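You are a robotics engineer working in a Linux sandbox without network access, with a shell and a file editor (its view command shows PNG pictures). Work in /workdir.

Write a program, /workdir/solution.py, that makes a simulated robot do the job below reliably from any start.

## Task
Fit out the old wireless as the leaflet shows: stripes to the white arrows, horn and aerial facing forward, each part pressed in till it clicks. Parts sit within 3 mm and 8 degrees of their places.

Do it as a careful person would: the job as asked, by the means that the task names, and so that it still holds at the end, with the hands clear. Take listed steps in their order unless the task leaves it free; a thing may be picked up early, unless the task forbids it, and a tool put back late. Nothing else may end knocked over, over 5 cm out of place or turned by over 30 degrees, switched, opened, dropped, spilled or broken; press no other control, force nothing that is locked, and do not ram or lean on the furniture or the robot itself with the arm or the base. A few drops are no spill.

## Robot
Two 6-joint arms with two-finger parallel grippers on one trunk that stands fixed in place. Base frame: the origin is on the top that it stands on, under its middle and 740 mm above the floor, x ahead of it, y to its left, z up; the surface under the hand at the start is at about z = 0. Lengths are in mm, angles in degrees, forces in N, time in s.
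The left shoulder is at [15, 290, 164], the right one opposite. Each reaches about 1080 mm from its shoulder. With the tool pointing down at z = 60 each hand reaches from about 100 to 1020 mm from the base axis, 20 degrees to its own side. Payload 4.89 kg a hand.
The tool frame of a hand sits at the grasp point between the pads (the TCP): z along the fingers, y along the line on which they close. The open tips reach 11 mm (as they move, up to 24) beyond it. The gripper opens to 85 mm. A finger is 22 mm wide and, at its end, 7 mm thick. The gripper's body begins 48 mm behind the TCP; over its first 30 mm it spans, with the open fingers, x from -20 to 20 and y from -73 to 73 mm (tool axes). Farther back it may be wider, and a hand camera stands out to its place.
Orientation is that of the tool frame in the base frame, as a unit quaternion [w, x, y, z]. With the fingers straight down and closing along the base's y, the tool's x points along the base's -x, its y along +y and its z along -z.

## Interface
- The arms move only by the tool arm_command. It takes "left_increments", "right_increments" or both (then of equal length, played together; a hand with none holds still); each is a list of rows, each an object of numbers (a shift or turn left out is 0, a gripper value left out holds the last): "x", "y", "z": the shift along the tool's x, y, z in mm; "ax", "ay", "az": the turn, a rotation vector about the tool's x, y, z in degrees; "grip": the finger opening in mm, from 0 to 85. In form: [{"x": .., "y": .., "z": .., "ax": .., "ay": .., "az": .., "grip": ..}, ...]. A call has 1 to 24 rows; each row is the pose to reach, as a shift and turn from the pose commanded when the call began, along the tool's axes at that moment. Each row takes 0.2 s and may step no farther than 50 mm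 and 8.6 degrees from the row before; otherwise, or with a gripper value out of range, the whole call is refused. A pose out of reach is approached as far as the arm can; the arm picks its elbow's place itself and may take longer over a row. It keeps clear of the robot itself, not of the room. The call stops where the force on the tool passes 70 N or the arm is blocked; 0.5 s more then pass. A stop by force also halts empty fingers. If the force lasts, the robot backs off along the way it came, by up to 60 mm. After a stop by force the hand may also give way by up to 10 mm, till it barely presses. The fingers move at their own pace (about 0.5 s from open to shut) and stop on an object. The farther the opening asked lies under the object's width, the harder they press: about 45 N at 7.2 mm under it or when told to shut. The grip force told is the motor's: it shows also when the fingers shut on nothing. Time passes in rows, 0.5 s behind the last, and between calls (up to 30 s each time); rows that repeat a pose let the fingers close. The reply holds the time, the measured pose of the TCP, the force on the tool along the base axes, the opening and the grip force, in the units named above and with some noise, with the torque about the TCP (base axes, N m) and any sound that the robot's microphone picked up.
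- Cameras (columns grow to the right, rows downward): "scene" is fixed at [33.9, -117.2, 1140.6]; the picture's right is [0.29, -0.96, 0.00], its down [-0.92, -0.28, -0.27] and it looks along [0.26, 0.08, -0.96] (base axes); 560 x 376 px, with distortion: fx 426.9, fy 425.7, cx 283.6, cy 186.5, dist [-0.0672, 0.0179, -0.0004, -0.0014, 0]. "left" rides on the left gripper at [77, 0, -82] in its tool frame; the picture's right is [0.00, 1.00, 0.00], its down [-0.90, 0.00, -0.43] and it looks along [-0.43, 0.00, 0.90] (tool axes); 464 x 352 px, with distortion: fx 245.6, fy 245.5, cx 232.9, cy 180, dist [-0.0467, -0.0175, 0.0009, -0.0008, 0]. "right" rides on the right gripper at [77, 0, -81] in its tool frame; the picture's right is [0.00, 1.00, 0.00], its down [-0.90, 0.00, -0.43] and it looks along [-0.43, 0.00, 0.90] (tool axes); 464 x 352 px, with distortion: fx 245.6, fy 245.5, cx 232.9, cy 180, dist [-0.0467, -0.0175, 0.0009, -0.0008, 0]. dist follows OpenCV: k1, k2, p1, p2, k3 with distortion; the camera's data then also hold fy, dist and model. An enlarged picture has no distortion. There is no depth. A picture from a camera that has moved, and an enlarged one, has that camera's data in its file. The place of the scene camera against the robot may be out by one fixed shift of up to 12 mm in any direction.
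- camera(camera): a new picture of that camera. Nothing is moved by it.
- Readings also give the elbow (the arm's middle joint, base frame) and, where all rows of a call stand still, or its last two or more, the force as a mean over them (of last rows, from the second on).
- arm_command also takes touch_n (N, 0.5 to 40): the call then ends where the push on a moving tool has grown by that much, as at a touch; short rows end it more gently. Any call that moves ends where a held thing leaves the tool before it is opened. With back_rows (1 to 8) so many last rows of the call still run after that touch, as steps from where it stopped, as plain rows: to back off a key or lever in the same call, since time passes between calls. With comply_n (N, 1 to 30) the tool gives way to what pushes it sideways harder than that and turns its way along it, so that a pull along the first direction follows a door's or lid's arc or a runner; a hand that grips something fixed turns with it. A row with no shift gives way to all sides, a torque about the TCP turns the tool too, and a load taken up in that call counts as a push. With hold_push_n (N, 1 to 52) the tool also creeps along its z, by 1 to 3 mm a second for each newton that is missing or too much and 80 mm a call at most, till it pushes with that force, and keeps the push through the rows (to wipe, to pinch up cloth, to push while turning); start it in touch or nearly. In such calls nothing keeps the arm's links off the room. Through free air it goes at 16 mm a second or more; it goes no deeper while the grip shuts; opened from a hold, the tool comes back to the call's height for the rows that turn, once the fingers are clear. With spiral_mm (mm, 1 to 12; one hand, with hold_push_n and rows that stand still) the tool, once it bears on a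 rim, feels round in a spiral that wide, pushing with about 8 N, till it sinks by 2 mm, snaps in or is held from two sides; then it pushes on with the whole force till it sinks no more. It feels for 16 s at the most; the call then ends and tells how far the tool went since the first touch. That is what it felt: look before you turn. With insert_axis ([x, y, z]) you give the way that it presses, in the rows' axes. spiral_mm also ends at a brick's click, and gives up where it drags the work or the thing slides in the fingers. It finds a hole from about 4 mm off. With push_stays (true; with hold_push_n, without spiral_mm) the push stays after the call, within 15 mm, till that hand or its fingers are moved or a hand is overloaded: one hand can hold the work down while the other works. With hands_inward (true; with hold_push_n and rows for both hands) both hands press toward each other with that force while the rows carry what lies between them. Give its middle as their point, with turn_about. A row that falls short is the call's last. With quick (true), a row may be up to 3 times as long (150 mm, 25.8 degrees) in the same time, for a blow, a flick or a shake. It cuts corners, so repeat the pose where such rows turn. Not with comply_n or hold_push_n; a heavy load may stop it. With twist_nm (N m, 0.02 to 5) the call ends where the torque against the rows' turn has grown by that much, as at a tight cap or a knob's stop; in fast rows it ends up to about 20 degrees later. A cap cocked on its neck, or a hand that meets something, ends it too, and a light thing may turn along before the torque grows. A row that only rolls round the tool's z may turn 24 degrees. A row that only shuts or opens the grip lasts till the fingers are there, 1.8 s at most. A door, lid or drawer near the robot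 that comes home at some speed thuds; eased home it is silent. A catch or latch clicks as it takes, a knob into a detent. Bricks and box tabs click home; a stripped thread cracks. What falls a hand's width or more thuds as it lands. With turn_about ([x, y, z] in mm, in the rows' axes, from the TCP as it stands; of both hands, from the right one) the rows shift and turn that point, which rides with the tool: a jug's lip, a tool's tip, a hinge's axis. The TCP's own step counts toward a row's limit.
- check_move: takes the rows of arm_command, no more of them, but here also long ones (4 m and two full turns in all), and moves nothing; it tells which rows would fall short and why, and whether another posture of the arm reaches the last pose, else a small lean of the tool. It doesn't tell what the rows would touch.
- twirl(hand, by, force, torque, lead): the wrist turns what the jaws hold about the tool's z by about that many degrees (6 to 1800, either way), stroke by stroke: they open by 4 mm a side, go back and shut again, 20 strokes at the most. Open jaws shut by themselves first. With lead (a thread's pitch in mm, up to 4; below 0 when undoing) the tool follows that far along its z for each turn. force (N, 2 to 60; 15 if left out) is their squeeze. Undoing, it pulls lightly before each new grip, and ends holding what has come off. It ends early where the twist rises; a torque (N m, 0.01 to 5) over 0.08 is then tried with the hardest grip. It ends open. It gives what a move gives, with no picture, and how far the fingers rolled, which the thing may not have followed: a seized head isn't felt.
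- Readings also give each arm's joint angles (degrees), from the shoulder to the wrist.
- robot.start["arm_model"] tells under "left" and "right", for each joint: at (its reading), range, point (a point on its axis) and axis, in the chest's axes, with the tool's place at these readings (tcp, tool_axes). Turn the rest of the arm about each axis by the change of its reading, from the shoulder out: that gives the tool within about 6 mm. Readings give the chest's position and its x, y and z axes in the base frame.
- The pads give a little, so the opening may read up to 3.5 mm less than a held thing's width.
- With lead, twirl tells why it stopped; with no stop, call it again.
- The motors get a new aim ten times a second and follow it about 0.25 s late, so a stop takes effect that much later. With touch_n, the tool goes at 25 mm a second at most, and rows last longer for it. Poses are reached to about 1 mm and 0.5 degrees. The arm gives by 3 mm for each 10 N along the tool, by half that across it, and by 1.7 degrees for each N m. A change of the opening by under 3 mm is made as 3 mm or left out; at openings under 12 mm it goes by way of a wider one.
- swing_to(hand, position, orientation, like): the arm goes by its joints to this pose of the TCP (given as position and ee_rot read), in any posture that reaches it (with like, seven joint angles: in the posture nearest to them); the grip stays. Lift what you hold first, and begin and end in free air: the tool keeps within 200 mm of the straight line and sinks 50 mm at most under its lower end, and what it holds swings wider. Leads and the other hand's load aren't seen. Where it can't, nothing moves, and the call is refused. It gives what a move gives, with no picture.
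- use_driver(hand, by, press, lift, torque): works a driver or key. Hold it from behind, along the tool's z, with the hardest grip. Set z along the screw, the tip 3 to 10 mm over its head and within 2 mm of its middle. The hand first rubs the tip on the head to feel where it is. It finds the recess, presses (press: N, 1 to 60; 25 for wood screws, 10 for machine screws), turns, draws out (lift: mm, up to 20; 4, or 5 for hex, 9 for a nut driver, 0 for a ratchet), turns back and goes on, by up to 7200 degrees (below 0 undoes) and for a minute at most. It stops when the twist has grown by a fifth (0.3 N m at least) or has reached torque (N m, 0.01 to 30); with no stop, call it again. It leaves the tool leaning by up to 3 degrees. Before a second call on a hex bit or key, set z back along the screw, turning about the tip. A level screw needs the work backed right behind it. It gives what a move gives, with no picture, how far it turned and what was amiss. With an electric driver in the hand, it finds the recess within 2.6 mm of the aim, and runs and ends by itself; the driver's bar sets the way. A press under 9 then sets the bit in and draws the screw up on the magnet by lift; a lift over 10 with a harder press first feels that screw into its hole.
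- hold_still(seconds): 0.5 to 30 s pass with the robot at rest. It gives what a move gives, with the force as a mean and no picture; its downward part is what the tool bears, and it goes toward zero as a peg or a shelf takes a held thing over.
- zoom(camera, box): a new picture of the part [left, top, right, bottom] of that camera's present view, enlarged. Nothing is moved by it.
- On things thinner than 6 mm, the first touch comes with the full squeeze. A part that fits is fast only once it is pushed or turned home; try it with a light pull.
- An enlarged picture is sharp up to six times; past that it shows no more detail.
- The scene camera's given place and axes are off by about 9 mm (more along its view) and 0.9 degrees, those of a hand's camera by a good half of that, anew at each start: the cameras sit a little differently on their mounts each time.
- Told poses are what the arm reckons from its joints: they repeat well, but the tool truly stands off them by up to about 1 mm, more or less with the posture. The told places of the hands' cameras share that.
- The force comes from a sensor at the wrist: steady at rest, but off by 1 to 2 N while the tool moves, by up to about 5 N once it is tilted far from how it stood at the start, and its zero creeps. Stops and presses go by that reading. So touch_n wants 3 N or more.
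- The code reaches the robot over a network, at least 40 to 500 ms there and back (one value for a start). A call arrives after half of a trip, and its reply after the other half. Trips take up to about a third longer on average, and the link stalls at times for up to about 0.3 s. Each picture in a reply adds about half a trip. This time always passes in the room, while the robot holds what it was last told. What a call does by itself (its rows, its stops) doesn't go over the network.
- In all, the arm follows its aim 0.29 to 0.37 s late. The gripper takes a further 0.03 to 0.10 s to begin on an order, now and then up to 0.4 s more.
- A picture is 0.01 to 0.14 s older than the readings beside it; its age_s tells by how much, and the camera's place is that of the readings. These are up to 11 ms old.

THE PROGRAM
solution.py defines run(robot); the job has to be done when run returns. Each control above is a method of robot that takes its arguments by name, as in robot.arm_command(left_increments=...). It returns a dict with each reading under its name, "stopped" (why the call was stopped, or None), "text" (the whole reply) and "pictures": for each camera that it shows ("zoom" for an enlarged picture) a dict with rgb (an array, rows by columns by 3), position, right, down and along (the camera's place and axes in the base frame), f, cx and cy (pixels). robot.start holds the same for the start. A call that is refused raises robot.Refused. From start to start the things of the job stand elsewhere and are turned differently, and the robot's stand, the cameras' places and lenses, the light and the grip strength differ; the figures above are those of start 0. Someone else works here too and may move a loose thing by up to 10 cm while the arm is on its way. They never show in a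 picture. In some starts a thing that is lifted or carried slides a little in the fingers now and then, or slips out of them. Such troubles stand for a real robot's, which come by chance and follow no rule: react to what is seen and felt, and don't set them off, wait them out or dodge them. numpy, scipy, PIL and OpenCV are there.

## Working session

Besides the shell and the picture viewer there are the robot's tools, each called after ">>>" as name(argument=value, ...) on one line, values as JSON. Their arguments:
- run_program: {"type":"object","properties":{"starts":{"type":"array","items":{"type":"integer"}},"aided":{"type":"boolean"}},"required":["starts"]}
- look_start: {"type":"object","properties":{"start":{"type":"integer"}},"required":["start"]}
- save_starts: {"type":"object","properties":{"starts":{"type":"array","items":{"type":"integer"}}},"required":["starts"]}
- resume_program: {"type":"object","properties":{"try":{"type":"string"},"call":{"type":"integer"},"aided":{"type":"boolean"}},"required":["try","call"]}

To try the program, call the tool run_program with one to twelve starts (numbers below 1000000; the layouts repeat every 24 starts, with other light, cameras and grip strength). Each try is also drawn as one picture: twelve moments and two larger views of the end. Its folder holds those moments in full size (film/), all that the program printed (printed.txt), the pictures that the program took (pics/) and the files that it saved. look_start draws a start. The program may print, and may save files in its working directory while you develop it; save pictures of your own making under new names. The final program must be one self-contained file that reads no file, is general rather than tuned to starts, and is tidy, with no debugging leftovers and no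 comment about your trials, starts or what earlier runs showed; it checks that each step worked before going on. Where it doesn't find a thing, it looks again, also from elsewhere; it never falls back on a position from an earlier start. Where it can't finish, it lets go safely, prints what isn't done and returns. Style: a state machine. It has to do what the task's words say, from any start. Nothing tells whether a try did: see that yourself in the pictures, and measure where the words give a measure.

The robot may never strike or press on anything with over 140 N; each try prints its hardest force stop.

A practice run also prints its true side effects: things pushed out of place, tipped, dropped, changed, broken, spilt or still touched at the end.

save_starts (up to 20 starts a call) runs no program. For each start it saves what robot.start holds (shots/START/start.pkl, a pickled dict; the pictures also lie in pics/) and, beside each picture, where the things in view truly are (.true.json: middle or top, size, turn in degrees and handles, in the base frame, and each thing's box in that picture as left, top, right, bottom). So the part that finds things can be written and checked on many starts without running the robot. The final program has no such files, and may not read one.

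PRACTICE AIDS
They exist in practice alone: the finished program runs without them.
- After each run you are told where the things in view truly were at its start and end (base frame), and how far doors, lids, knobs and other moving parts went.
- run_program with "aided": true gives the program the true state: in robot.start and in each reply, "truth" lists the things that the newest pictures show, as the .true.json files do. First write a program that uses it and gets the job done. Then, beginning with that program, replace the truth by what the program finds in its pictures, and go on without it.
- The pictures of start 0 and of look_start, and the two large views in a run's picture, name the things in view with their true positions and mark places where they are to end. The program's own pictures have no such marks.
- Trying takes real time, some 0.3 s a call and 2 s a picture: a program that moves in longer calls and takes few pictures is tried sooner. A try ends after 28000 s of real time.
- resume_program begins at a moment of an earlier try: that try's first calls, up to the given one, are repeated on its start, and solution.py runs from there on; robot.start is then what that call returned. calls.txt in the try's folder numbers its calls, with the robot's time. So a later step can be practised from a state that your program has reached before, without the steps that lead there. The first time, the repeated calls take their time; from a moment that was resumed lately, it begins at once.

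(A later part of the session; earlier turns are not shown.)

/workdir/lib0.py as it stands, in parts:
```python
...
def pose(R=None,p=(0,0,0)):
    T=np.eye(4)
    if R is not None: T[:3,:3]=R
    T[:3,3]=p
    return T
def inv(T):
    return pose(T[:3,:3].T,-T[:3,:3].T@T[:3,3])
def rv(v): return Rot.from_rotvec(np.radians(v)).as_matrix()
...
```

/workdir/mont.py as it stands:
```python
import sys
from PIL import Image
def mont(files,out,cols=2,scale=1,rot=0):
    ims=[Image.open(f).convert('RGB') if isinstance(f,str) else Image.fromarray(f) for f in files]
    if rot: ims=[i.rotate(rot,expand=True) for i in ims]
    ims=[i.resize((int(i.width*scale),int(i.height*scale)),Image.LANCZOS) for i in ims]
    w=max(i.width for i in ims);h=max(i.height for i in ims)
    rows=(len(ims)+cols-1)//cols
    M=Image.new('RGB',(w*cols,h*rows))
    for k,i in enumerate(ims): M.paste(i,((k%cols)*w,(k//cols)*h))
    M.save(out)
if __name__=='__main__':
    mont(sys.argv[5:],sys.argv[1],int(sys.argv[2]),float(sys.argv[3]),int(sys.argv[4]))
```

View /workdir/v/a.png

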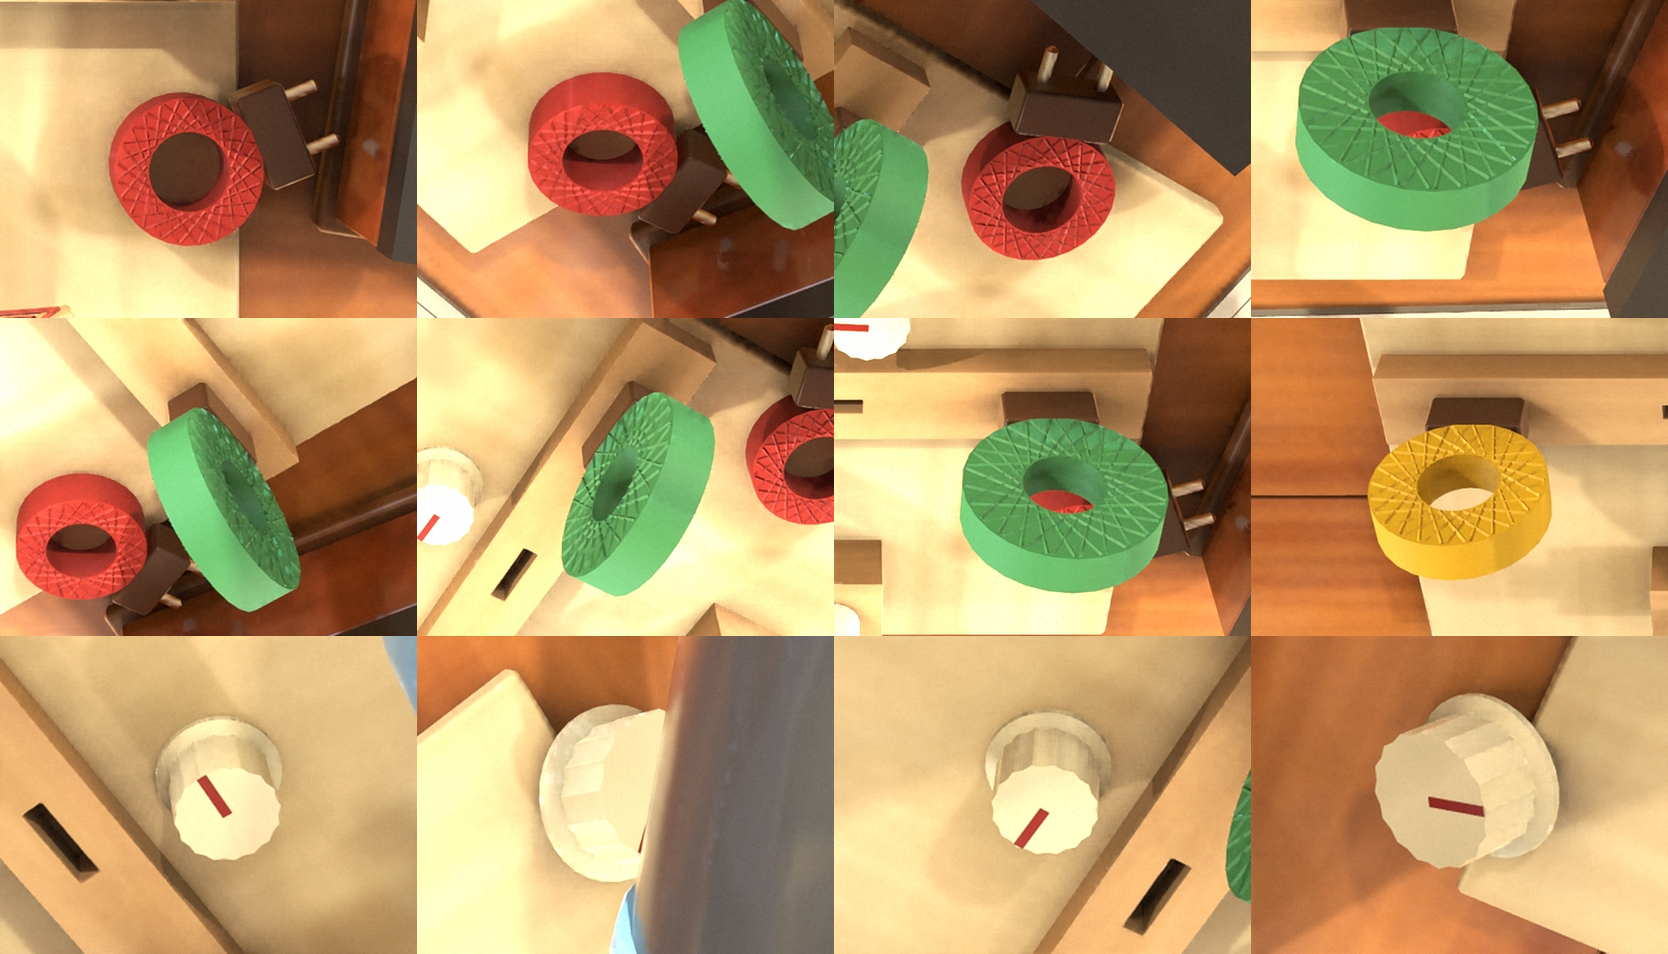

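View /workdir/v/b.png

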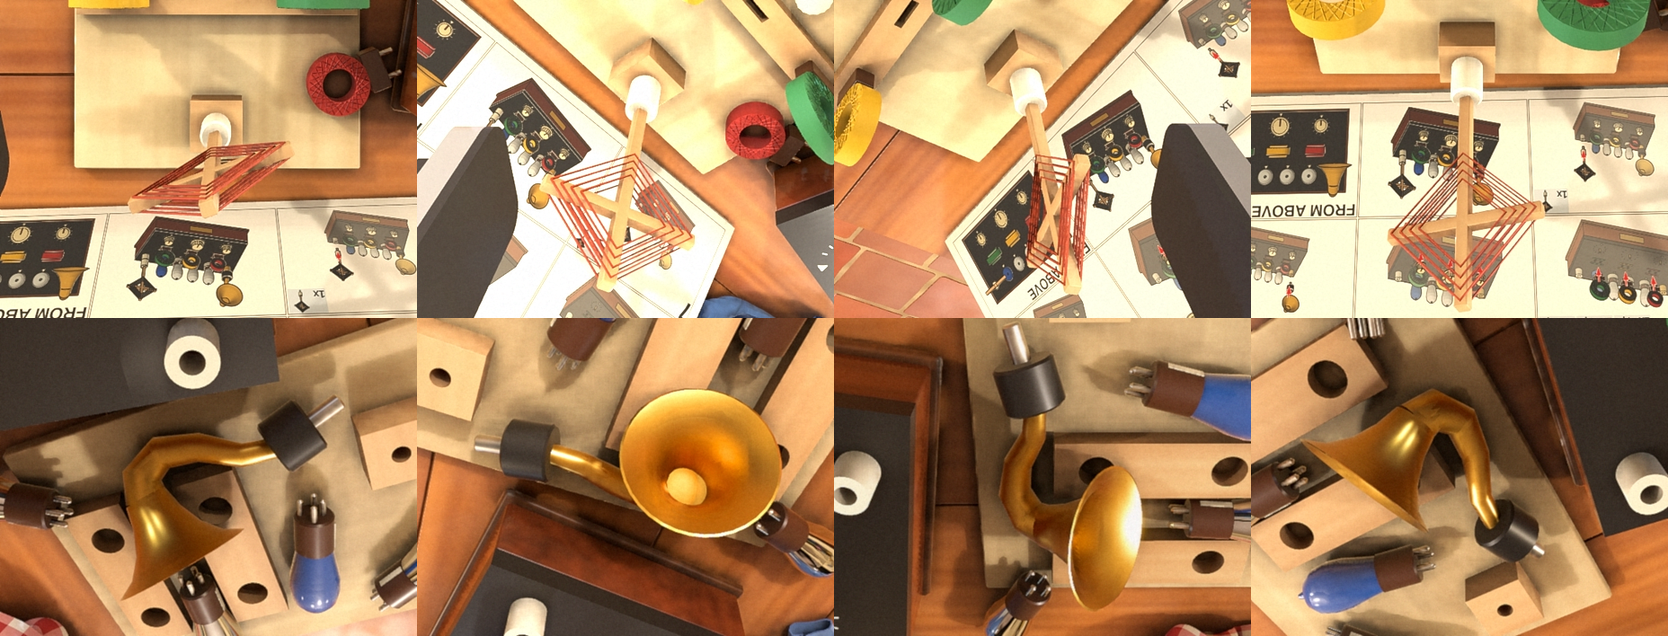

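```bash
cd /workdir
cat > t1.py <<'E'
import pickle,glob,cv2,numpy as np
from lib0 import *
from mont import mont
def proj(p,P):
    d=P-p['position']; z=d@p['along']
    x=d@p['right']/z;y=d@p['down']/z
    if 'dist' in p:
        k=p['dist'];r=x*x+y*y;s=1+k[0]*r+k[1]*r*r
        x,y=x*s+2*k[2]*x*y+k[3]*(r+2*x*x),y*s+k[2]*(r+2*y*y)+2*k[3]*x*y
    return np.stack([p['cx']+p['f']*x,p['cy']+p.get('fy',p['f'])*y],-1)
def rect(p,c,yaw,z,s=4,W=180,H=105):
    X,Y=np.meshgrid(np.arange(-W,W,1/s),-np.arange(-H,H,1/s))
    P=np.stack([X,Y,X*0],-1)@rv([0,0,yaw]).T+[c[0],c[1],z]
    uv=proj(p,P).astype('f4')
    return cv2.remap(p['rgb'],uv[...,0],uv[...,1],cv2.INTER_CUBIC)
if __name__=='__main__':
    out=[]
    for s,c,yaw in((0,[353,71],81),(2,[318,63],-89)):
        L=pickle.load(open(f'runs/004_start{s}/log.pkl','rb'))
        Z=[p for p in L if p['tag']=='setz']
        out.append(rect(Z[0],c,yaw,70))
        p=[p for p in L if p['tag']=='set'][0]; print({k:v for k,v in p.items() if k not in('rgb','truth')})
        for p in L[::30]:
            T=inv(p['tool'])@pose(np.c_[p['right'],p['down'],p['along']],p['position']); print(p['hand'],np.round(T[:3].ravel(),4),p['rgb'].shape)
    mont(out,'v/a.png',1,1)
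E
python3 t1.py
```

```text
{'position': array([353.7,  71.6, 399.7]), 'right': array([-0.    ,  1.    , -0.0042]), 'down': array([ 1.e+00,  0.e+00, -6.e-04]), 'along': array([-6.0e-04, -4.2e-03, -1.0e+00]), 'f': 245.6, 'cx': 232.9, 'cy': 180.0, 'fy': 245.5, 'dist': array([-0.0467, -0.0175,  0.0009, -0.0008,  0.    ]), 'model': 'radial', 'age_s': 0.095, 'tool': array([[-9.04129578e-01, -4.37764483e-04, -4.27258135e-01,
         3.88000000e+02],
       [ 4.37764483e-04,  9.99998001e-01, -1.95095039e-03,
         7.12000000e+01],
       [ 4.27258135e-01, -1.95095039e-03, -9.04127579e-01,
         2.93400000e+02],
       [ 0.00000000e+00,  0.00000000e+00,  0.00000000e+00,
         1.00000000e+00]]), 'hand': 'left', 'tag': 'set', 'width': 85.1, 'joints': [24.9, 7.5, 0.0, 87.4, 71.8, 79.5, 22.8]}
left [-1.40000e-03 -9.04400e-01 -4.26700e-01  7.64294e+01  1.00000e+00
 -4.00000e-04 -2.20000e-03  2.07600e-01  1.80000e-03 -4.26700e-01
  9.04400e-01 -8.14546e+01] (352, 464, 3)
left [-1.10000e-03 -9.03800e-01 -4.28000e-01  7.74623e+01  9.99900e-01
 -3.00000e-04 -1.80000e-03 -6.55000e-02  1.60000e-03 -4.28000e-01
  9.03700e-01 -8.09086e+01] (354, 464, 3)
right [ 1.40000e-03 -9.03800e-01 -4.27900e-01  7.67817e+01  1.00000e+00
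  2.10000e-03 -1.10000e-03  1.70000e-02  1.80000e-03 -4.27900e-01
  9.03800e-01 -8.18156e+01] (352, 464, 3)
right [ 1.00000e-03 -9.02700e-01 -4.30100e-01  7.69910e+01  1.00000e+00
  1.50000e-03 -9.00000e-04 -4.78000e-02  1.30000e-03 -4.30100e-01
  9.02700e-01 -8.17591e+01] (354, 464, 3)
{'position': array([317.5,  63.4, 398.9]), 'right': array([9.0e-04, 1.0e+00, 2.6e-03]), 'down': array([ 1.0e+00, -9.0e-04,  6.6e-03]), 'along': array([ 0.0066,  0.0027, -1.    ]), 'f': 245.6, 'cx': 232.9, 'cy': 180.0, 'fy': 245.5, 'dist': array([-0.0467, -0.0175,  0.0009, -0.0008,  0.    ]), 'model': 'radial', 'age_s': 0.126, 'tool': array([[-9.06616655e-01,  8.64660601e-04, -4.21954373e-01,
         3.52000000e+02],
       [-8.64660601e-04,  9.99991994e-01,  3.90698494e-03,
         6.36000000e+01],
       [ 4.21954373e-01,  3.90698494e-03, -9.06608649e-01,
         2.92600000e+02],
       [ 0.00000000e+00,  0.00000000e+00,  0.00000000e+00,
         1.00000000e+00]]), 'hand': 'left', 'tag': 'set', 'width': 85.3, 'joints': [27.6, 4.4, 0.0, 91.1, 72.9, 78.9, 25.3]}
left [-6.00000e-04 -9.03800e-01 -4.27900e-01  7.61322e+01  1.00000e+00
 -0.00000e+00 -1.20000e-03  1.85500e-01  1.20000e-03 -4.27900e-01
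  9.03800e-01 -8.18159e+01] (352, 464, 3)
left [ 6.00000e-04 -9.02600e-01 -4.30600e-01  7.67037e+01  9.99900e-01
  1.20000e-03 -1.00000e-03 -1.69400e-01  1.40000e-03 -4.30600e-01
  9.02500e-01 -8.10048e+01] (354, 464, 3)
right [-1.30000e-03 -9.02700e-01 -4.30400e-01  7.64898e+01  1.00000e+00
 -1.00000e-03 -1.00000e-03  2.98100e-01  4.00000e-04 -4.30400e-01
  9.02700e-01 -8.15406e+01] (352, 464, 3)
right [ 3.50000e-03 -9.03000e-01 -4.29700e-01  7.64779e+01  9.99900e-01
  2.10000e-03  3.90000e-03 -4.31400e-01 -2.60000e-03 -4.29700e-01
  9.03100e-01 -8.16555e+01] (354, 464, 3)
```

View /workdir/v/a.png

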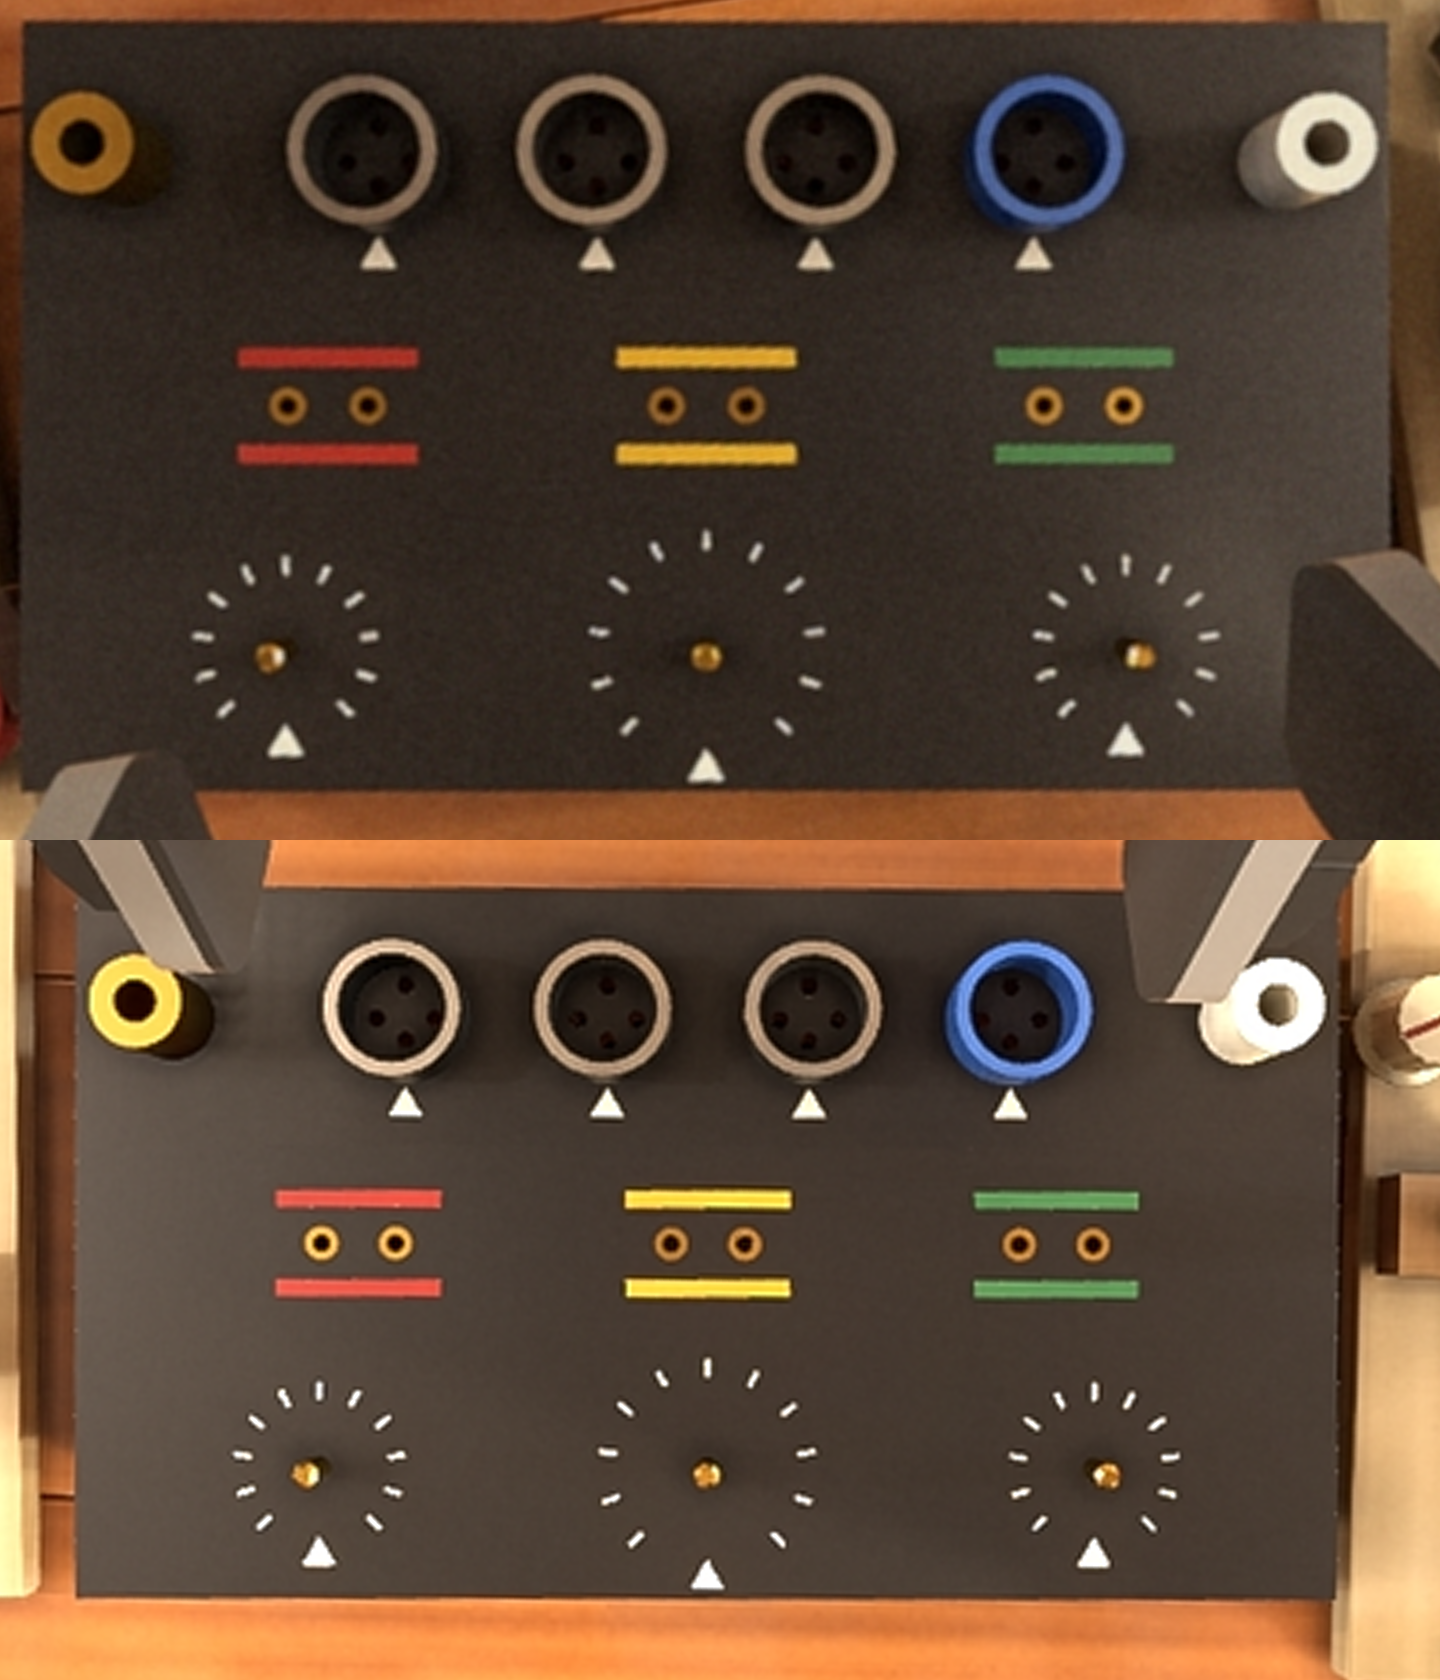

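```bash
cd /workdir; cat > t2.py <<'E'
from t1 import *
out=[]
for s,c,yaw in((0,[353,71],81),(2,[318,63],-89)):
    L=pickle.load(open(f'runs/004_start{s}/log.pkl','rb'))
    for h in('left','right'):
        Z=[p for p in L if p['tag']=='set' and p['hand']==h]
        out.append(rect(Z[0],c,yaw,70,2)); print(Z[0]['f'],Z[0]['position'])
        Z=[p for p in L if p['tag']=='setz' and p['hand']==h]
        out.append(rect(Z[0],c,yaw,70,2)); print(Z[0]['f'],Z[0]['cx'],Z[0]['cy'],Z[0]['position'])
mont(out,'v/a.png',2,1)
for s in range(12):
    d=pickle.load(open(f'shots/{s}/start.pkl','rb'))
    for h in('left','right'):
        p=d['pictures'][h];q=d[h+'_ee_rot']
        T=inv(pose(Rot.from_quat([q[1],q[2],q[3],q[0]]).as_matrix(),d[h+'_position']))@pose(np.c_[p['right'],p['down'],p['along']],p['position'])
        print(s,h,p['f'],p['cx'],p['cy'],p['dist'][:2],np.round(T[:3,3],2),np.round(T[:3,2],4))
E
python3 t2.py
```

```text
245.6 [353.7  71.6 399.7]
373.3 231.2 179.3 [353.9  71.7 399.7]
245.6 [354.   71.3 398.6]
371.6 229.4 178.0 [354.1  71.1 398.6]
245.6 [317.5  63.4 398.9]
371.9 233.3 179.6 [318.1  62.6 399.1]
245.6 [318.6  62.1 399.8]
372.8 230.5 178.2 [318.6  62.2 399.8]
0 left 245.6 232.9 180.0 [-0.0467 -0.0175] [ 76.54   0.   -81.35] [-0.4282 -0.0019  0.9038]
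0 right 245.6 232.9 180.0 [-0.0467 -0.0175] [ 77.1    0.12 -81.6 ] [-0.4292 -0.0013  0.9032]
1 left 245.6 232.9 180.0 [-0.0467 -0.0175] [ 77.     0.15 -81.1 ] [-4.311e-01 -7.000e-04  9.023e-01]
1 right 245.6 232.9 180.0 [-0.0467 -0.0175] [ 77.04  -0.16 -81.65] [-4.311e-01 -6.000e-04  9.023e-01]
2 left 245.6 232.9 180.0 [-0.0467 -0.0175] [ 76.9   0.1 -81. ] [-0.4314  0.      0.9022]
2 right 245.6 232.9 180.0 [-0.0467 -0.0175] [ 76.6  -0.1 -81.6] [-4.306e-01  6.000e-04  9.025e-01]
3 left 245.6 232.9 180.0 [-0.0467 -0.0175] [ 76.74   0.22 -80.85] [-0.4293  0.0014  0.9032]
3 right 245.6 232.9 180.0 [-0.0467 -0.0175] [ 77.14   0.   -81.55] [-0.4285  0.0016  0.9036]
4 left 245.6 232.9 180.0 [-0.0467 -0.0175] [ 76.5  -0.1 -81.1] [-0.4306  0.0014  0.9025]
4 right 245.6 232.9 180.0 [-0.0467 -0.0175] [ 76.8    0.15 -81.5 ] [-0.4304  0.0021  0.9026]
5 left 245.6 232.9 180.0 [-0.0467 -0.0175] [ 76.7   0.2 -80.9] [-0.4298 -0.0011  0.903 ]
5 right 245.6 232.9 180.0 [-0.0467 -0.0175] [ 7.714e+01 -2.000e-02 -8.175e+01] [-4.287e-01 -3.000e-04  9.035e-01]
6 left 245.6 232.9 180.0 [-0.0467 -0.0175] [ 77.2  -0.2 -80.8] [-4.305e-01 -7.000e-04  9.027e-01]
6 right 245.6 232.9 180.0 [-0.0467 -0.0175] [ 76.9  -0.1 -81.8] [-0.4298  0.      0.9029]
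7 left 245.6 232.9 180.0 [-0.0467 -0.0175] [ 76.8  -0.4 -81.1] [-4.308e-01  3.000e-04  9.024e-01]
7 right 245.6 232.9 180.0 [-0.0467 -0.0175] [ 76.86  -0.4  -81.65] [-4.315e-01  4.000e-04  9.020e-01]
8 left 245.6 232.9 180.0 [-0.0467 -0.0175] [ 76.7   0.  -81.1] [-0.4304  0.001   0.9027]
8 right 245.6 232.9 180.0 [-0.0467 -0.0175] [ 76.63   0.54 -82.05] [-0.4302  0.0017  0.9028]
9 left 245.6 232.9 180.0 [-0.0467 -0.0175] [ 76.64  -0.09 -81.05] [-4.299e-01 -4.000e-04  9.030e-01]
9 right 245.6 232.9 180.0 [-0.0467 -0.0175] [ 76.44   0.21 -82.15] [-4.300e-01  3.000e-04  9.028e-01]
10 left 245.6 232.9 180.0 [-0.0467 -0.0175] [ 77.2   -0.25 -81.4 ] [-0.4294  0.0013  0.903 ]
10 right 245.6 232.9 180.0 [-0.0467 -0.0175] [ 76.6  -0.6 -81.7] [-4.297e-01  6.000e-04  9.029e-01]
11 left 245.6 232.9 180.0 [-0.0467 -0.0175] [ 77.5   0.1 -80.8] [-4.308e-01  5.000e-04  9.024e-01]
11 right 245.6 232.9 180.0 [-0.0467 -0.0175] [ 77.4  -0.2 -81.5] [-4.309e-01  2.000e-04  9.024e-01]
```

View /workdir/v/a.png

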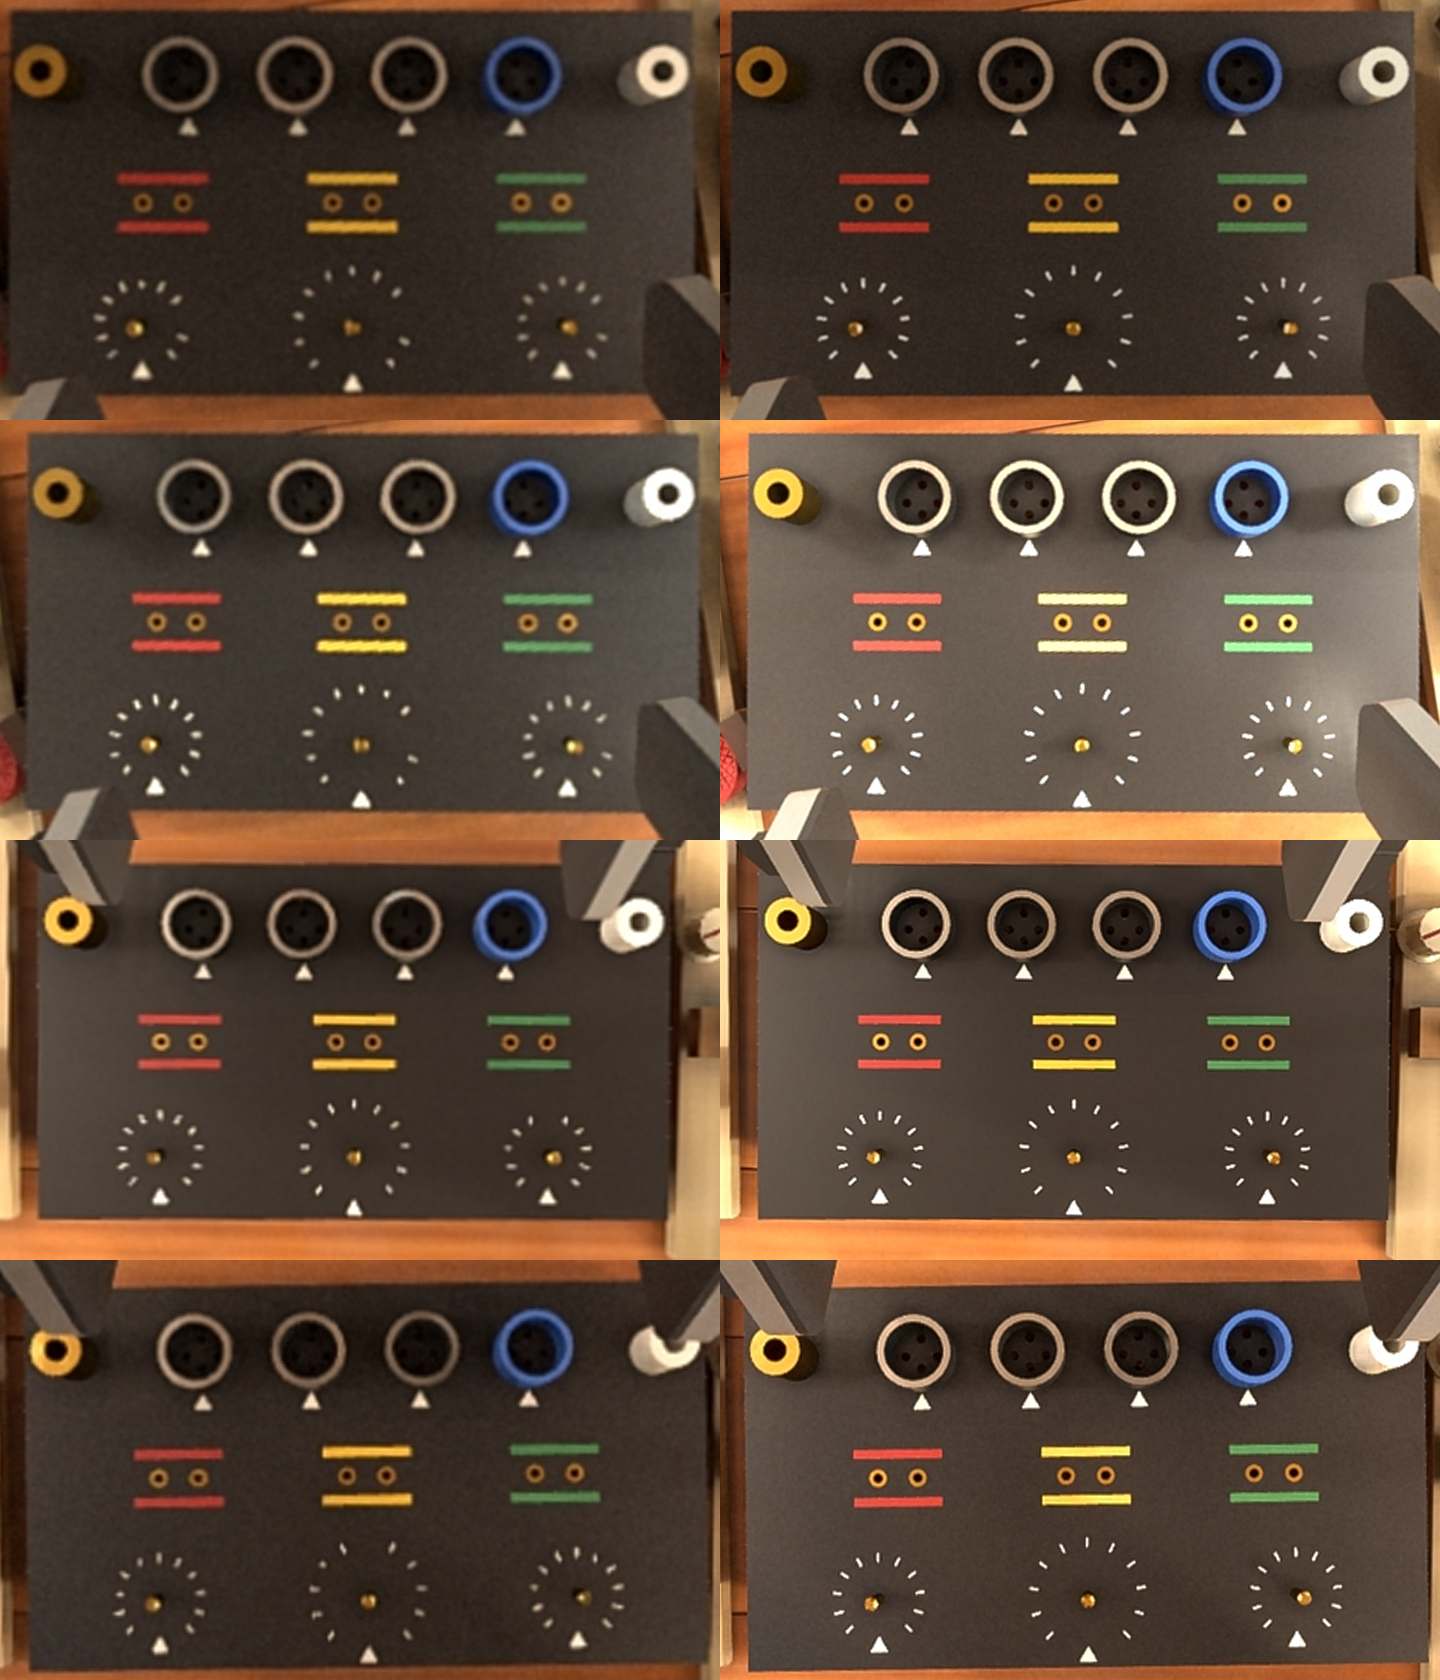

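```bash
cd /workdir; cat > t3.py <<'E'
from t1 import *
from scipy.optimize import least_squares
# features: x,y,half-length,half-width,angle
F=[]
for x in(-76.8,-25.6,25.6,76.8): F.append((x,34.8,3.4,3.2,0))
for x,r in((-98.4,19.5),(0,25.5),(98.4,19.5)):
    for a in np.linspace(-135,135,11): F.append((x+r*np.sin(np.radians(a)),-56.7+r*np.cos(np.radians(a)),2.4,.7,90-a))
    F.append((x,-56.7-r-3.2,3.4,3.2,0))
for x in(-88.6,0,88.6):
    for y in(-11.3,11.3):F.append((x,y,21,2.2,0))
    for dx in(-9.4,9.4):F.append((x+dx,0,4.2,4.2,0))
F=np.array(F)
def template(s=2,W=180,H=105):
    im=np.zeros((2*H*s*4,2*W*s*4),'u1')
    for x,y,a,b,t in F:
        cv2.fillConvexPoly(im,np.int32(cv2.boxPoints((((x+W)*s*4,(H-y)*s*4),(2*a*s*4,2*b*s*4),-t))),255)
    return cv2.resize(im,None,fx=.25,fy=.25,interpolation=cv2.INTER_AREA).astype('f4')/255
if __name__=='__main__':
    L=pickle.load(open(f'runs/004_start0/log.pkl','rb'))
    Z=[p for p in L if p['tag']=='setz']
    r=rect(Z[0],[353,71],81,70,4)
    M=np.float32([[4/4.266,0,720-705.5*4/4.266],[0,4/4.266,420-406*4/4.266]])
    r=cv2.warpAffine(r,M,(1440,840)); t=template(4)
    r[...,2]=np.maximum(r[...,2],t*255)
    cv2.imwrite('v/a.png',r[...,::-1])
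E
python3 t3.py
```

```text
(no output)
```

View /workdir/v/a.png

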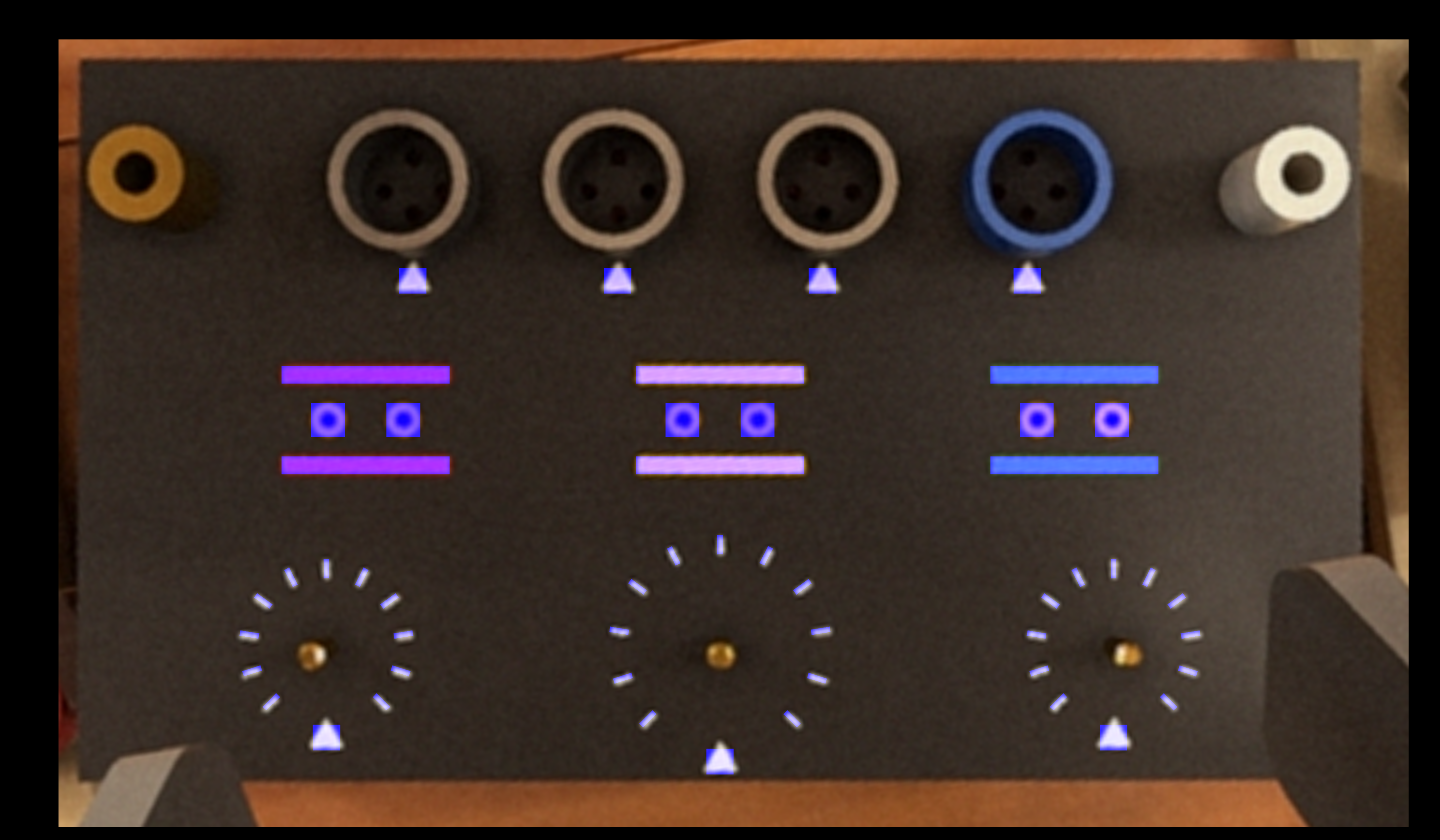

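```bash
cd /workdir; cat > t4.py <<'E'
from t3 import *
def exp6(v): return pose(Rot.from_rotvec(v[3:6]).as_matrix(),v[:3])
def camT(p): 
    R=np.c_[p['right'],p['down'],p['along']]; u,_,vt=np.linalg.svd(R); return pose(u@vt,p['position'])
def pj(p,C,k,P):
    d=(P-C[:3,3])@C[:3,:3]; xy=d[...,:2]/d[...,2:]
    xy=xy*(1+k[0])*(1+k[3]*(xy**2).sum(-1,keepdims=True))+k[1:3]
    return xy*p['f']+[p['cx'],p['cy']]
def grid(S,s):
    X,Y=np.meshgrid(np.arange(-180,180,1/s),-np.arange(-105,105,1/s))
    return np.stack([X,Y,X*0],-1)@S[:3,:3].T+S[:3,3]
def observe(p,C,k,S,coarse):
    s=2
    uv=pj(p,C,k,grid(S,s)).astype('f4')
    g=cv2.remap(p['rgb'].max(2),uv[...,0],uv[...,1],cv2.INTER_LINEAR,borderValue=0).astype('f4')
    W=np.eye(3,dtype='f4')
    if coarse:
        bg=cv2.morphologyEx(g,cv2.MORPH_OPEN,np.ones((15,15)))
        th=np.clip((g-bg)/60,0,1)*(bg<140)
        t=template(2)
        best=None
        for sc in np.arange(.9,1.101,.02):
          for a in(-1.5,0,1.5):
            M=cv2.getRotationMatrix2D((360,210),a,sc); tt=cv2.warpAffine(t,M,(720,420))
            r=cv2.matchTemplate(cv2.copyMakeBorder(cv2.GaussianBlur(th.astype('f4'),(0,0),2),50,50,50,50,0),tt,cv2.TM_CCORR_NORMED)
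            _,m,_,l=cv2.minMaxLoc(r)
            if best is None or m>best[0]: M[:,2]+=np.array(l)-50; best=(m,M)
        W[:2]=best[1]
        for sg in(4,2):
            _,W=cv2.findTransformECC(cv2.GaussianBlur(t,(0,0),sg),cv2.GaussianBlur(th.astype('f4'),(0,0),sg),W,cv2.MOTION_HOMOGRAPHY,(3,50,1e-5))
    out=[]
    for i,(x,y,a,b,t) in enumerate(F):
        c=np.array([x,y]); e=np.array([np.cos(np.radians(t)),np.sin(np.radians(t))]); n=np.array([-e[1],e[0]])
        m=2.0
        U,V=np.meshgrid(np.linspace(-a-m,a+m,int((a+m)*10)),np.linspace(-b-m,b+m,int((b+m)*10)))
        def px(q):
            h=np.concatenate([(q*[1,-1]+[180,105])*s,np.ones(q.shape[:-1]+(1,))],-1)@W.T
            q=(h[...,:2]/h[...,2:]/s-[180,105])*[1,-1]
            return pj(p,C,k,q@S[:3,:2].T+S[:3,3])
        ok=True
        for it in range(3):
            q=c+U[...,None]*e+V[...,None]*n; uv=px(q).astype('f4')
            if uv.min()<1 or uv[...,0].max()>p['rgb'].shape[1]-2 or uv[...,1].max()>p['rgb'].shape[0]-2: ok=False;break
            z=cv2.remap(p['rgb'],uv[...,0],uv[...,1],cv2.INTER_LINEAR).astype('f4').mean(2)
            rim=np.r_[z[0],z[-1],z[:,0],z[:,-1]]; lo=np.median(rim); hi=np.percentile(z,97)
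            if hi-lo<25: ok=False;break
            w=np.clip((z-lo)/(hi-lo)-.25,0,.5); c=(q*w[...,None]).sum((0,1))/w.sum()
        if ok and np.percentile(np.abs(rim-lo),95)<.25*(hi-lo) and np.linalg.norm(c-[x,y])<2: out.append((i,*px(c)))
    return np.array(out).reshape(-1,3)
if __name__=='__main__':
  res={}
  for st,c,yaw in((0,[353,71],81),(2,[318,63],-89)):
    L=pickle.load(open(f'runs/004_start{st}/log.pkl','rb'))
    S0=pose(rv([0,0,yaw]),[*c,70])
    for h in('left','right'):
        Z=[p for p in L if p['tag']=='setz' and p['hand']==h]; obs=[]
        for p in Z:
            try: obs.append((p,observe(p,camT(p),np.zeros(4),S0,True)))
            except cv2.error: pass
        for rnd in(0,1):
          for free in ([],[6],[6,7,8],[6,9],[6]):
            idx=list(range(6))+free+list(range(10,16))
            def full(y): x=np.zeros(16);x[idx]=y;return x
            def r(y):
                x=full(y);S=S0@exp6(x[10:]); return np.concatenate([((pj(p,camT(p)@exp6(x),x[6:10],F[o[:,0].astype(int),:2]@S[:3,:2].T+S[:3,3])-o[:,1:])*330/p['f']).ravel() for p,o in obs])
            f=least_squares(r,np.zeros(len(idx)),loss='soft_l1',f_scale=.3,x_scale='jac'); x=full(f.x)
            if rnd: print(st,h,free,'rms %.3f'%np.sqrt(np.mean(f.fun**2)),x[:3].round(2),np.degrees(x[3:6]).round(2),x[6:10].round(4),'set',(S0@exp6(x[10:]))[:3,3].round(2),np.degrees(x[13:]).round(2))
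          obs=[(p,observe(p,camT(p)@exp6(x),x[6:10],S0@exp6(x[10:]),False)) for p in L if p['tag'] in('setz','setq') and p['hand']==h]
          obs=[o for o in obs if len(o[1])>5]
        res[st,h]=(x,S0@exp6(x[10:]),[(camT(p),p['f'],p['cx'],p['cy'],o) for p,o in obs])
        S=S0@exp6(x[10:])
        print([ (len(o),)+tuple(((pj(p,camT(p)@exp6(x),x[6:10],F[o[:,0].astype(int),:2]@S[:3,:2].T+S[:3,3])-o[:,1:])*330/p['f']).mean(0).round(2).tolist()) for p,o in obs])
  pickle.dump(res,open('cal0.pkl','wb'))
E
time python3 t4.py
```

```text
0 left [] rms 0.214 [ 1.39  4.03 18.49] [0.1  0.14 0.16] [0. 0. 0. 0.] set [352.91  70.44  71.93] [ 0.09  0.13 -0.17]
0 left [6] rms 0.213 [ 1.41  3.94 17.98] [0.08 0.13 0.17] [0.0019 0.     0.     0.    ] set [352.91  70.43  71.91] [ 0.09  0.13 -0.18]
0 left [6, 7, 8] rms 0.213 [ 1.46  4.04 15.5 ] [-0.17  0.11  0.22] [ 0.0106 -0.0002  0.0049  0.    ] set [352.91  70.44  71.9 ] [ 0.08  0.13 -0.24]
0 left [6, 9] rms 0.213 [ 1.43  3.97 17.58] [0.09 0.13 0.17] [0.0028 0.     0.     0.0035] set [352.91  70.43  71.93] [ 0.11  0.13 -0.18]
0 left [6] rms 0.213 [ 1.41  3.94 17.98] [0.08 0.13 0.17] [0.0019 0.     0.     0.    ] set [352.91  70.43  71.91] [ 0.09  0.13 -0.18]
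[(52, 0.02, 0.09), (23, 0.04, -0.13), (33, -0.03, -0.11), (24, -0.19, -0.12), (50, 0.09, 0.28), (19, -0.19, -0.07), (27, -0.08, -0.02), (21, -0.02, -0.09), (49, 0.11, 0.22), (22, -0.04, -0.08), (28, -0.01, -0.08), (17, 0.12, 0.04), (46, 0.03, 0.1), (23, -0.13, -0.16), (38, -0.03, -0.1), (22, 0.12, -0.16), (50, 0.09, 0.15), (24, -0.0, -0.03), (26, -0.13, -0.14), (21, -0.06, -0.23)]
0 right [] rms 0.260 [-0.1   2.2  11.42] [-0.03 -0.29 -0.19] [0. 0. 0. 0.] set [352.29  70.8   72.91] [0.2  0.14 0.04]
0 right [6] rms 0.244 [0.11 1.37 6.53] [-0.2  -0.33 -0.05] [0.0181 0.     0.     0.    ] set [352.32  70.81  72.77] [ 0.19  0.14 -0.12]
0 right [6, 7, 8] rms 0.241 [-0.28  1.19 12.52] [ 0.37 -0.32 -0.12] [-0.0025 -0.0012 -0.0106  0.    ] set [352.32  70.82  72.83] [ 0.22  0.13 -0.03]
0 right [6, 9] rms 0.244 [0.11 1.38 6.32] [-0.19 -0.33 -0.05] [0.0186 0.     0.     0.0019] set [352.33  70.81  72.78] [ 0.2   0.14 -0.12]
0 right [6] rms 0.244 [0.11 1.37 6.53] [-0.2  -0.33 -0.05] [0.0181 0.     0.     0.    ] set [352.32  70.81  72.77] [ 0.19  0.14 -0.12]
[(51, 0.09, 0.14), (24, -0.03, 0.1), (36, -0.09, -0.08), (25, -0.14, -0.07), (47, 0.14, -0.05), (19, 0.06, -0.07), (27, 0.08, -0.22), (20, 0.06, -0.39), (47, 0.24, 0.15), (23, -0.05, -0.39), (28, 0.03, -0.26), (17, 0.07, -0.08), (46, -0.08, 0.35), (23, -0.35, 0.06), (38, -0.01, 0.11), (23, 0.12, 0.08), (48, 0.03, 0.08), (16, -0.15, -0.18), (32, -0.21, -0.14), (23, -0.21, 0.07)]
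2 left [] rms 0.245 [-3.81 -3.87 -7.39] [ 0.04 -0.09 -1.02] [0. 0. 0. 0.] set [318.23  62.54  72.13] [ 0.2  -0.04  0.94]
2 left [6] rms 0.245 [-3.81 -3.87 -7.38] [ 0.04 -0.09 -1.02] [-0.  0.  0.  0.] set [318.23  62.54  72.13] [ 0.2  -0.04  0.94]
2 left [6, 7, 8] rms 0.245 [-3.83 -3.84 -7.57] [ 0.02 -0.1  -1.02] [ 0.0006 -0.0002  0.0005  0.    ] set [318.22  62.54  72.13] [ 0.2  -0.04  0.94]
2 left [6, 9] rms 0.244 [-3.82 -3.84 -7.78] [ 0.04 -0.09 -1.01] [0.0006 0.     0.     0.0058] set [318.22  62.54  72.15] [ 0.23 -0.04  0.93]
2 left [6] rms 0.245 [-3.81 -3.87 -7.38] [ 0.04 -0.09 -1.02] [-0.  0.  0.  0.] set [318.23  62.54  72.13] [ 0.2  -0.04  0.94]
[(52, 0.44, 0.46), (25, -0.13, -0.22), (41, -0.08, -0.19), (24, -0.2, -0.18), (50, 0.06, 0.15), (18, -0.1, -0.2), (35, -0.08, -0.07), (22, -0.06, 0.03), (52, 0.11, 0.17), (23, -0.15, 0.01), (36, -0.09, -0.05), (21, -0.15, -0.09), (52, 0.14, 0.22), (26, -0.03, -0.07), (38, -0.03, -0.17), (25, -0.12, -0.21), (47, 0.06, 0.1), (22, -0.1, -0.12), (30, -0.06, -0.13), (19, 0.07, -0.03)]
2 right [] rms 0.247 [ 2.33  0.97 16.73] [-0.26 -0.04  0.53] [0. 0. 0. 0.] set [317.98  62.54  72.24] [0.2  0.03 0.25]
2 right [6] rms 0.245 [ 2.33  0.79 15.53] [-0.29 -0.04  0.57] [0.0049 0.     0.     0.    ] set [317.99  62.54  72.12] [0.22 0.04 0.21]
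2 right [6, 7, 8] rms 0.241 [ 2.1   0.82 15.5 ] [-0.31 -0.17  0.63] [ 0.0051 -0.0032  0.0004  0.    ] set [318.    62.54  72.12] [0.2  0.04 0.15]
2 right [6, 9] rms 0.245 [ 2.33  0.8  15.47] [-0.29 -0.04  0.57] [0.005  0.     0.     0.0007] set [317.99  62.54  72.12] [0.22 0.04 0.21]
2 right [6] rms 0.245 [ 2.33  0.79 15.53] [-0.29 -0.04  0.57] [0.0049 0.     0.     0.    ] set [317.99  62.54  72.12] [0.22 0.04 0.21]
[(52, 0.1, 0.09), (23, 0.0, -0.12), (31, -0.13, -0.16), (23, -0.11, -0.11), (47, 0.23, 0.36), (16, 0.01, 0.02), (34, 0.02, 0.17), (24, -0.01, 0.24), (49, 0.23, 0.07), (23, 0.17, -0.02), (34, 0.05, -0.02), (18, -0.01, -0.19), (52, -0.13, 0.05), (23, -0.23, -0.17), (30, -0.32, -0.27), (24, -0.46, -0.23), (49, 0.19, 0.13), (17, -0.13, -0.04), (24, -0.04, -0.12), (23, 0.04, -0.24)]
real	0m53.853s
user	0m59.569s
sys	0m2.866s
```

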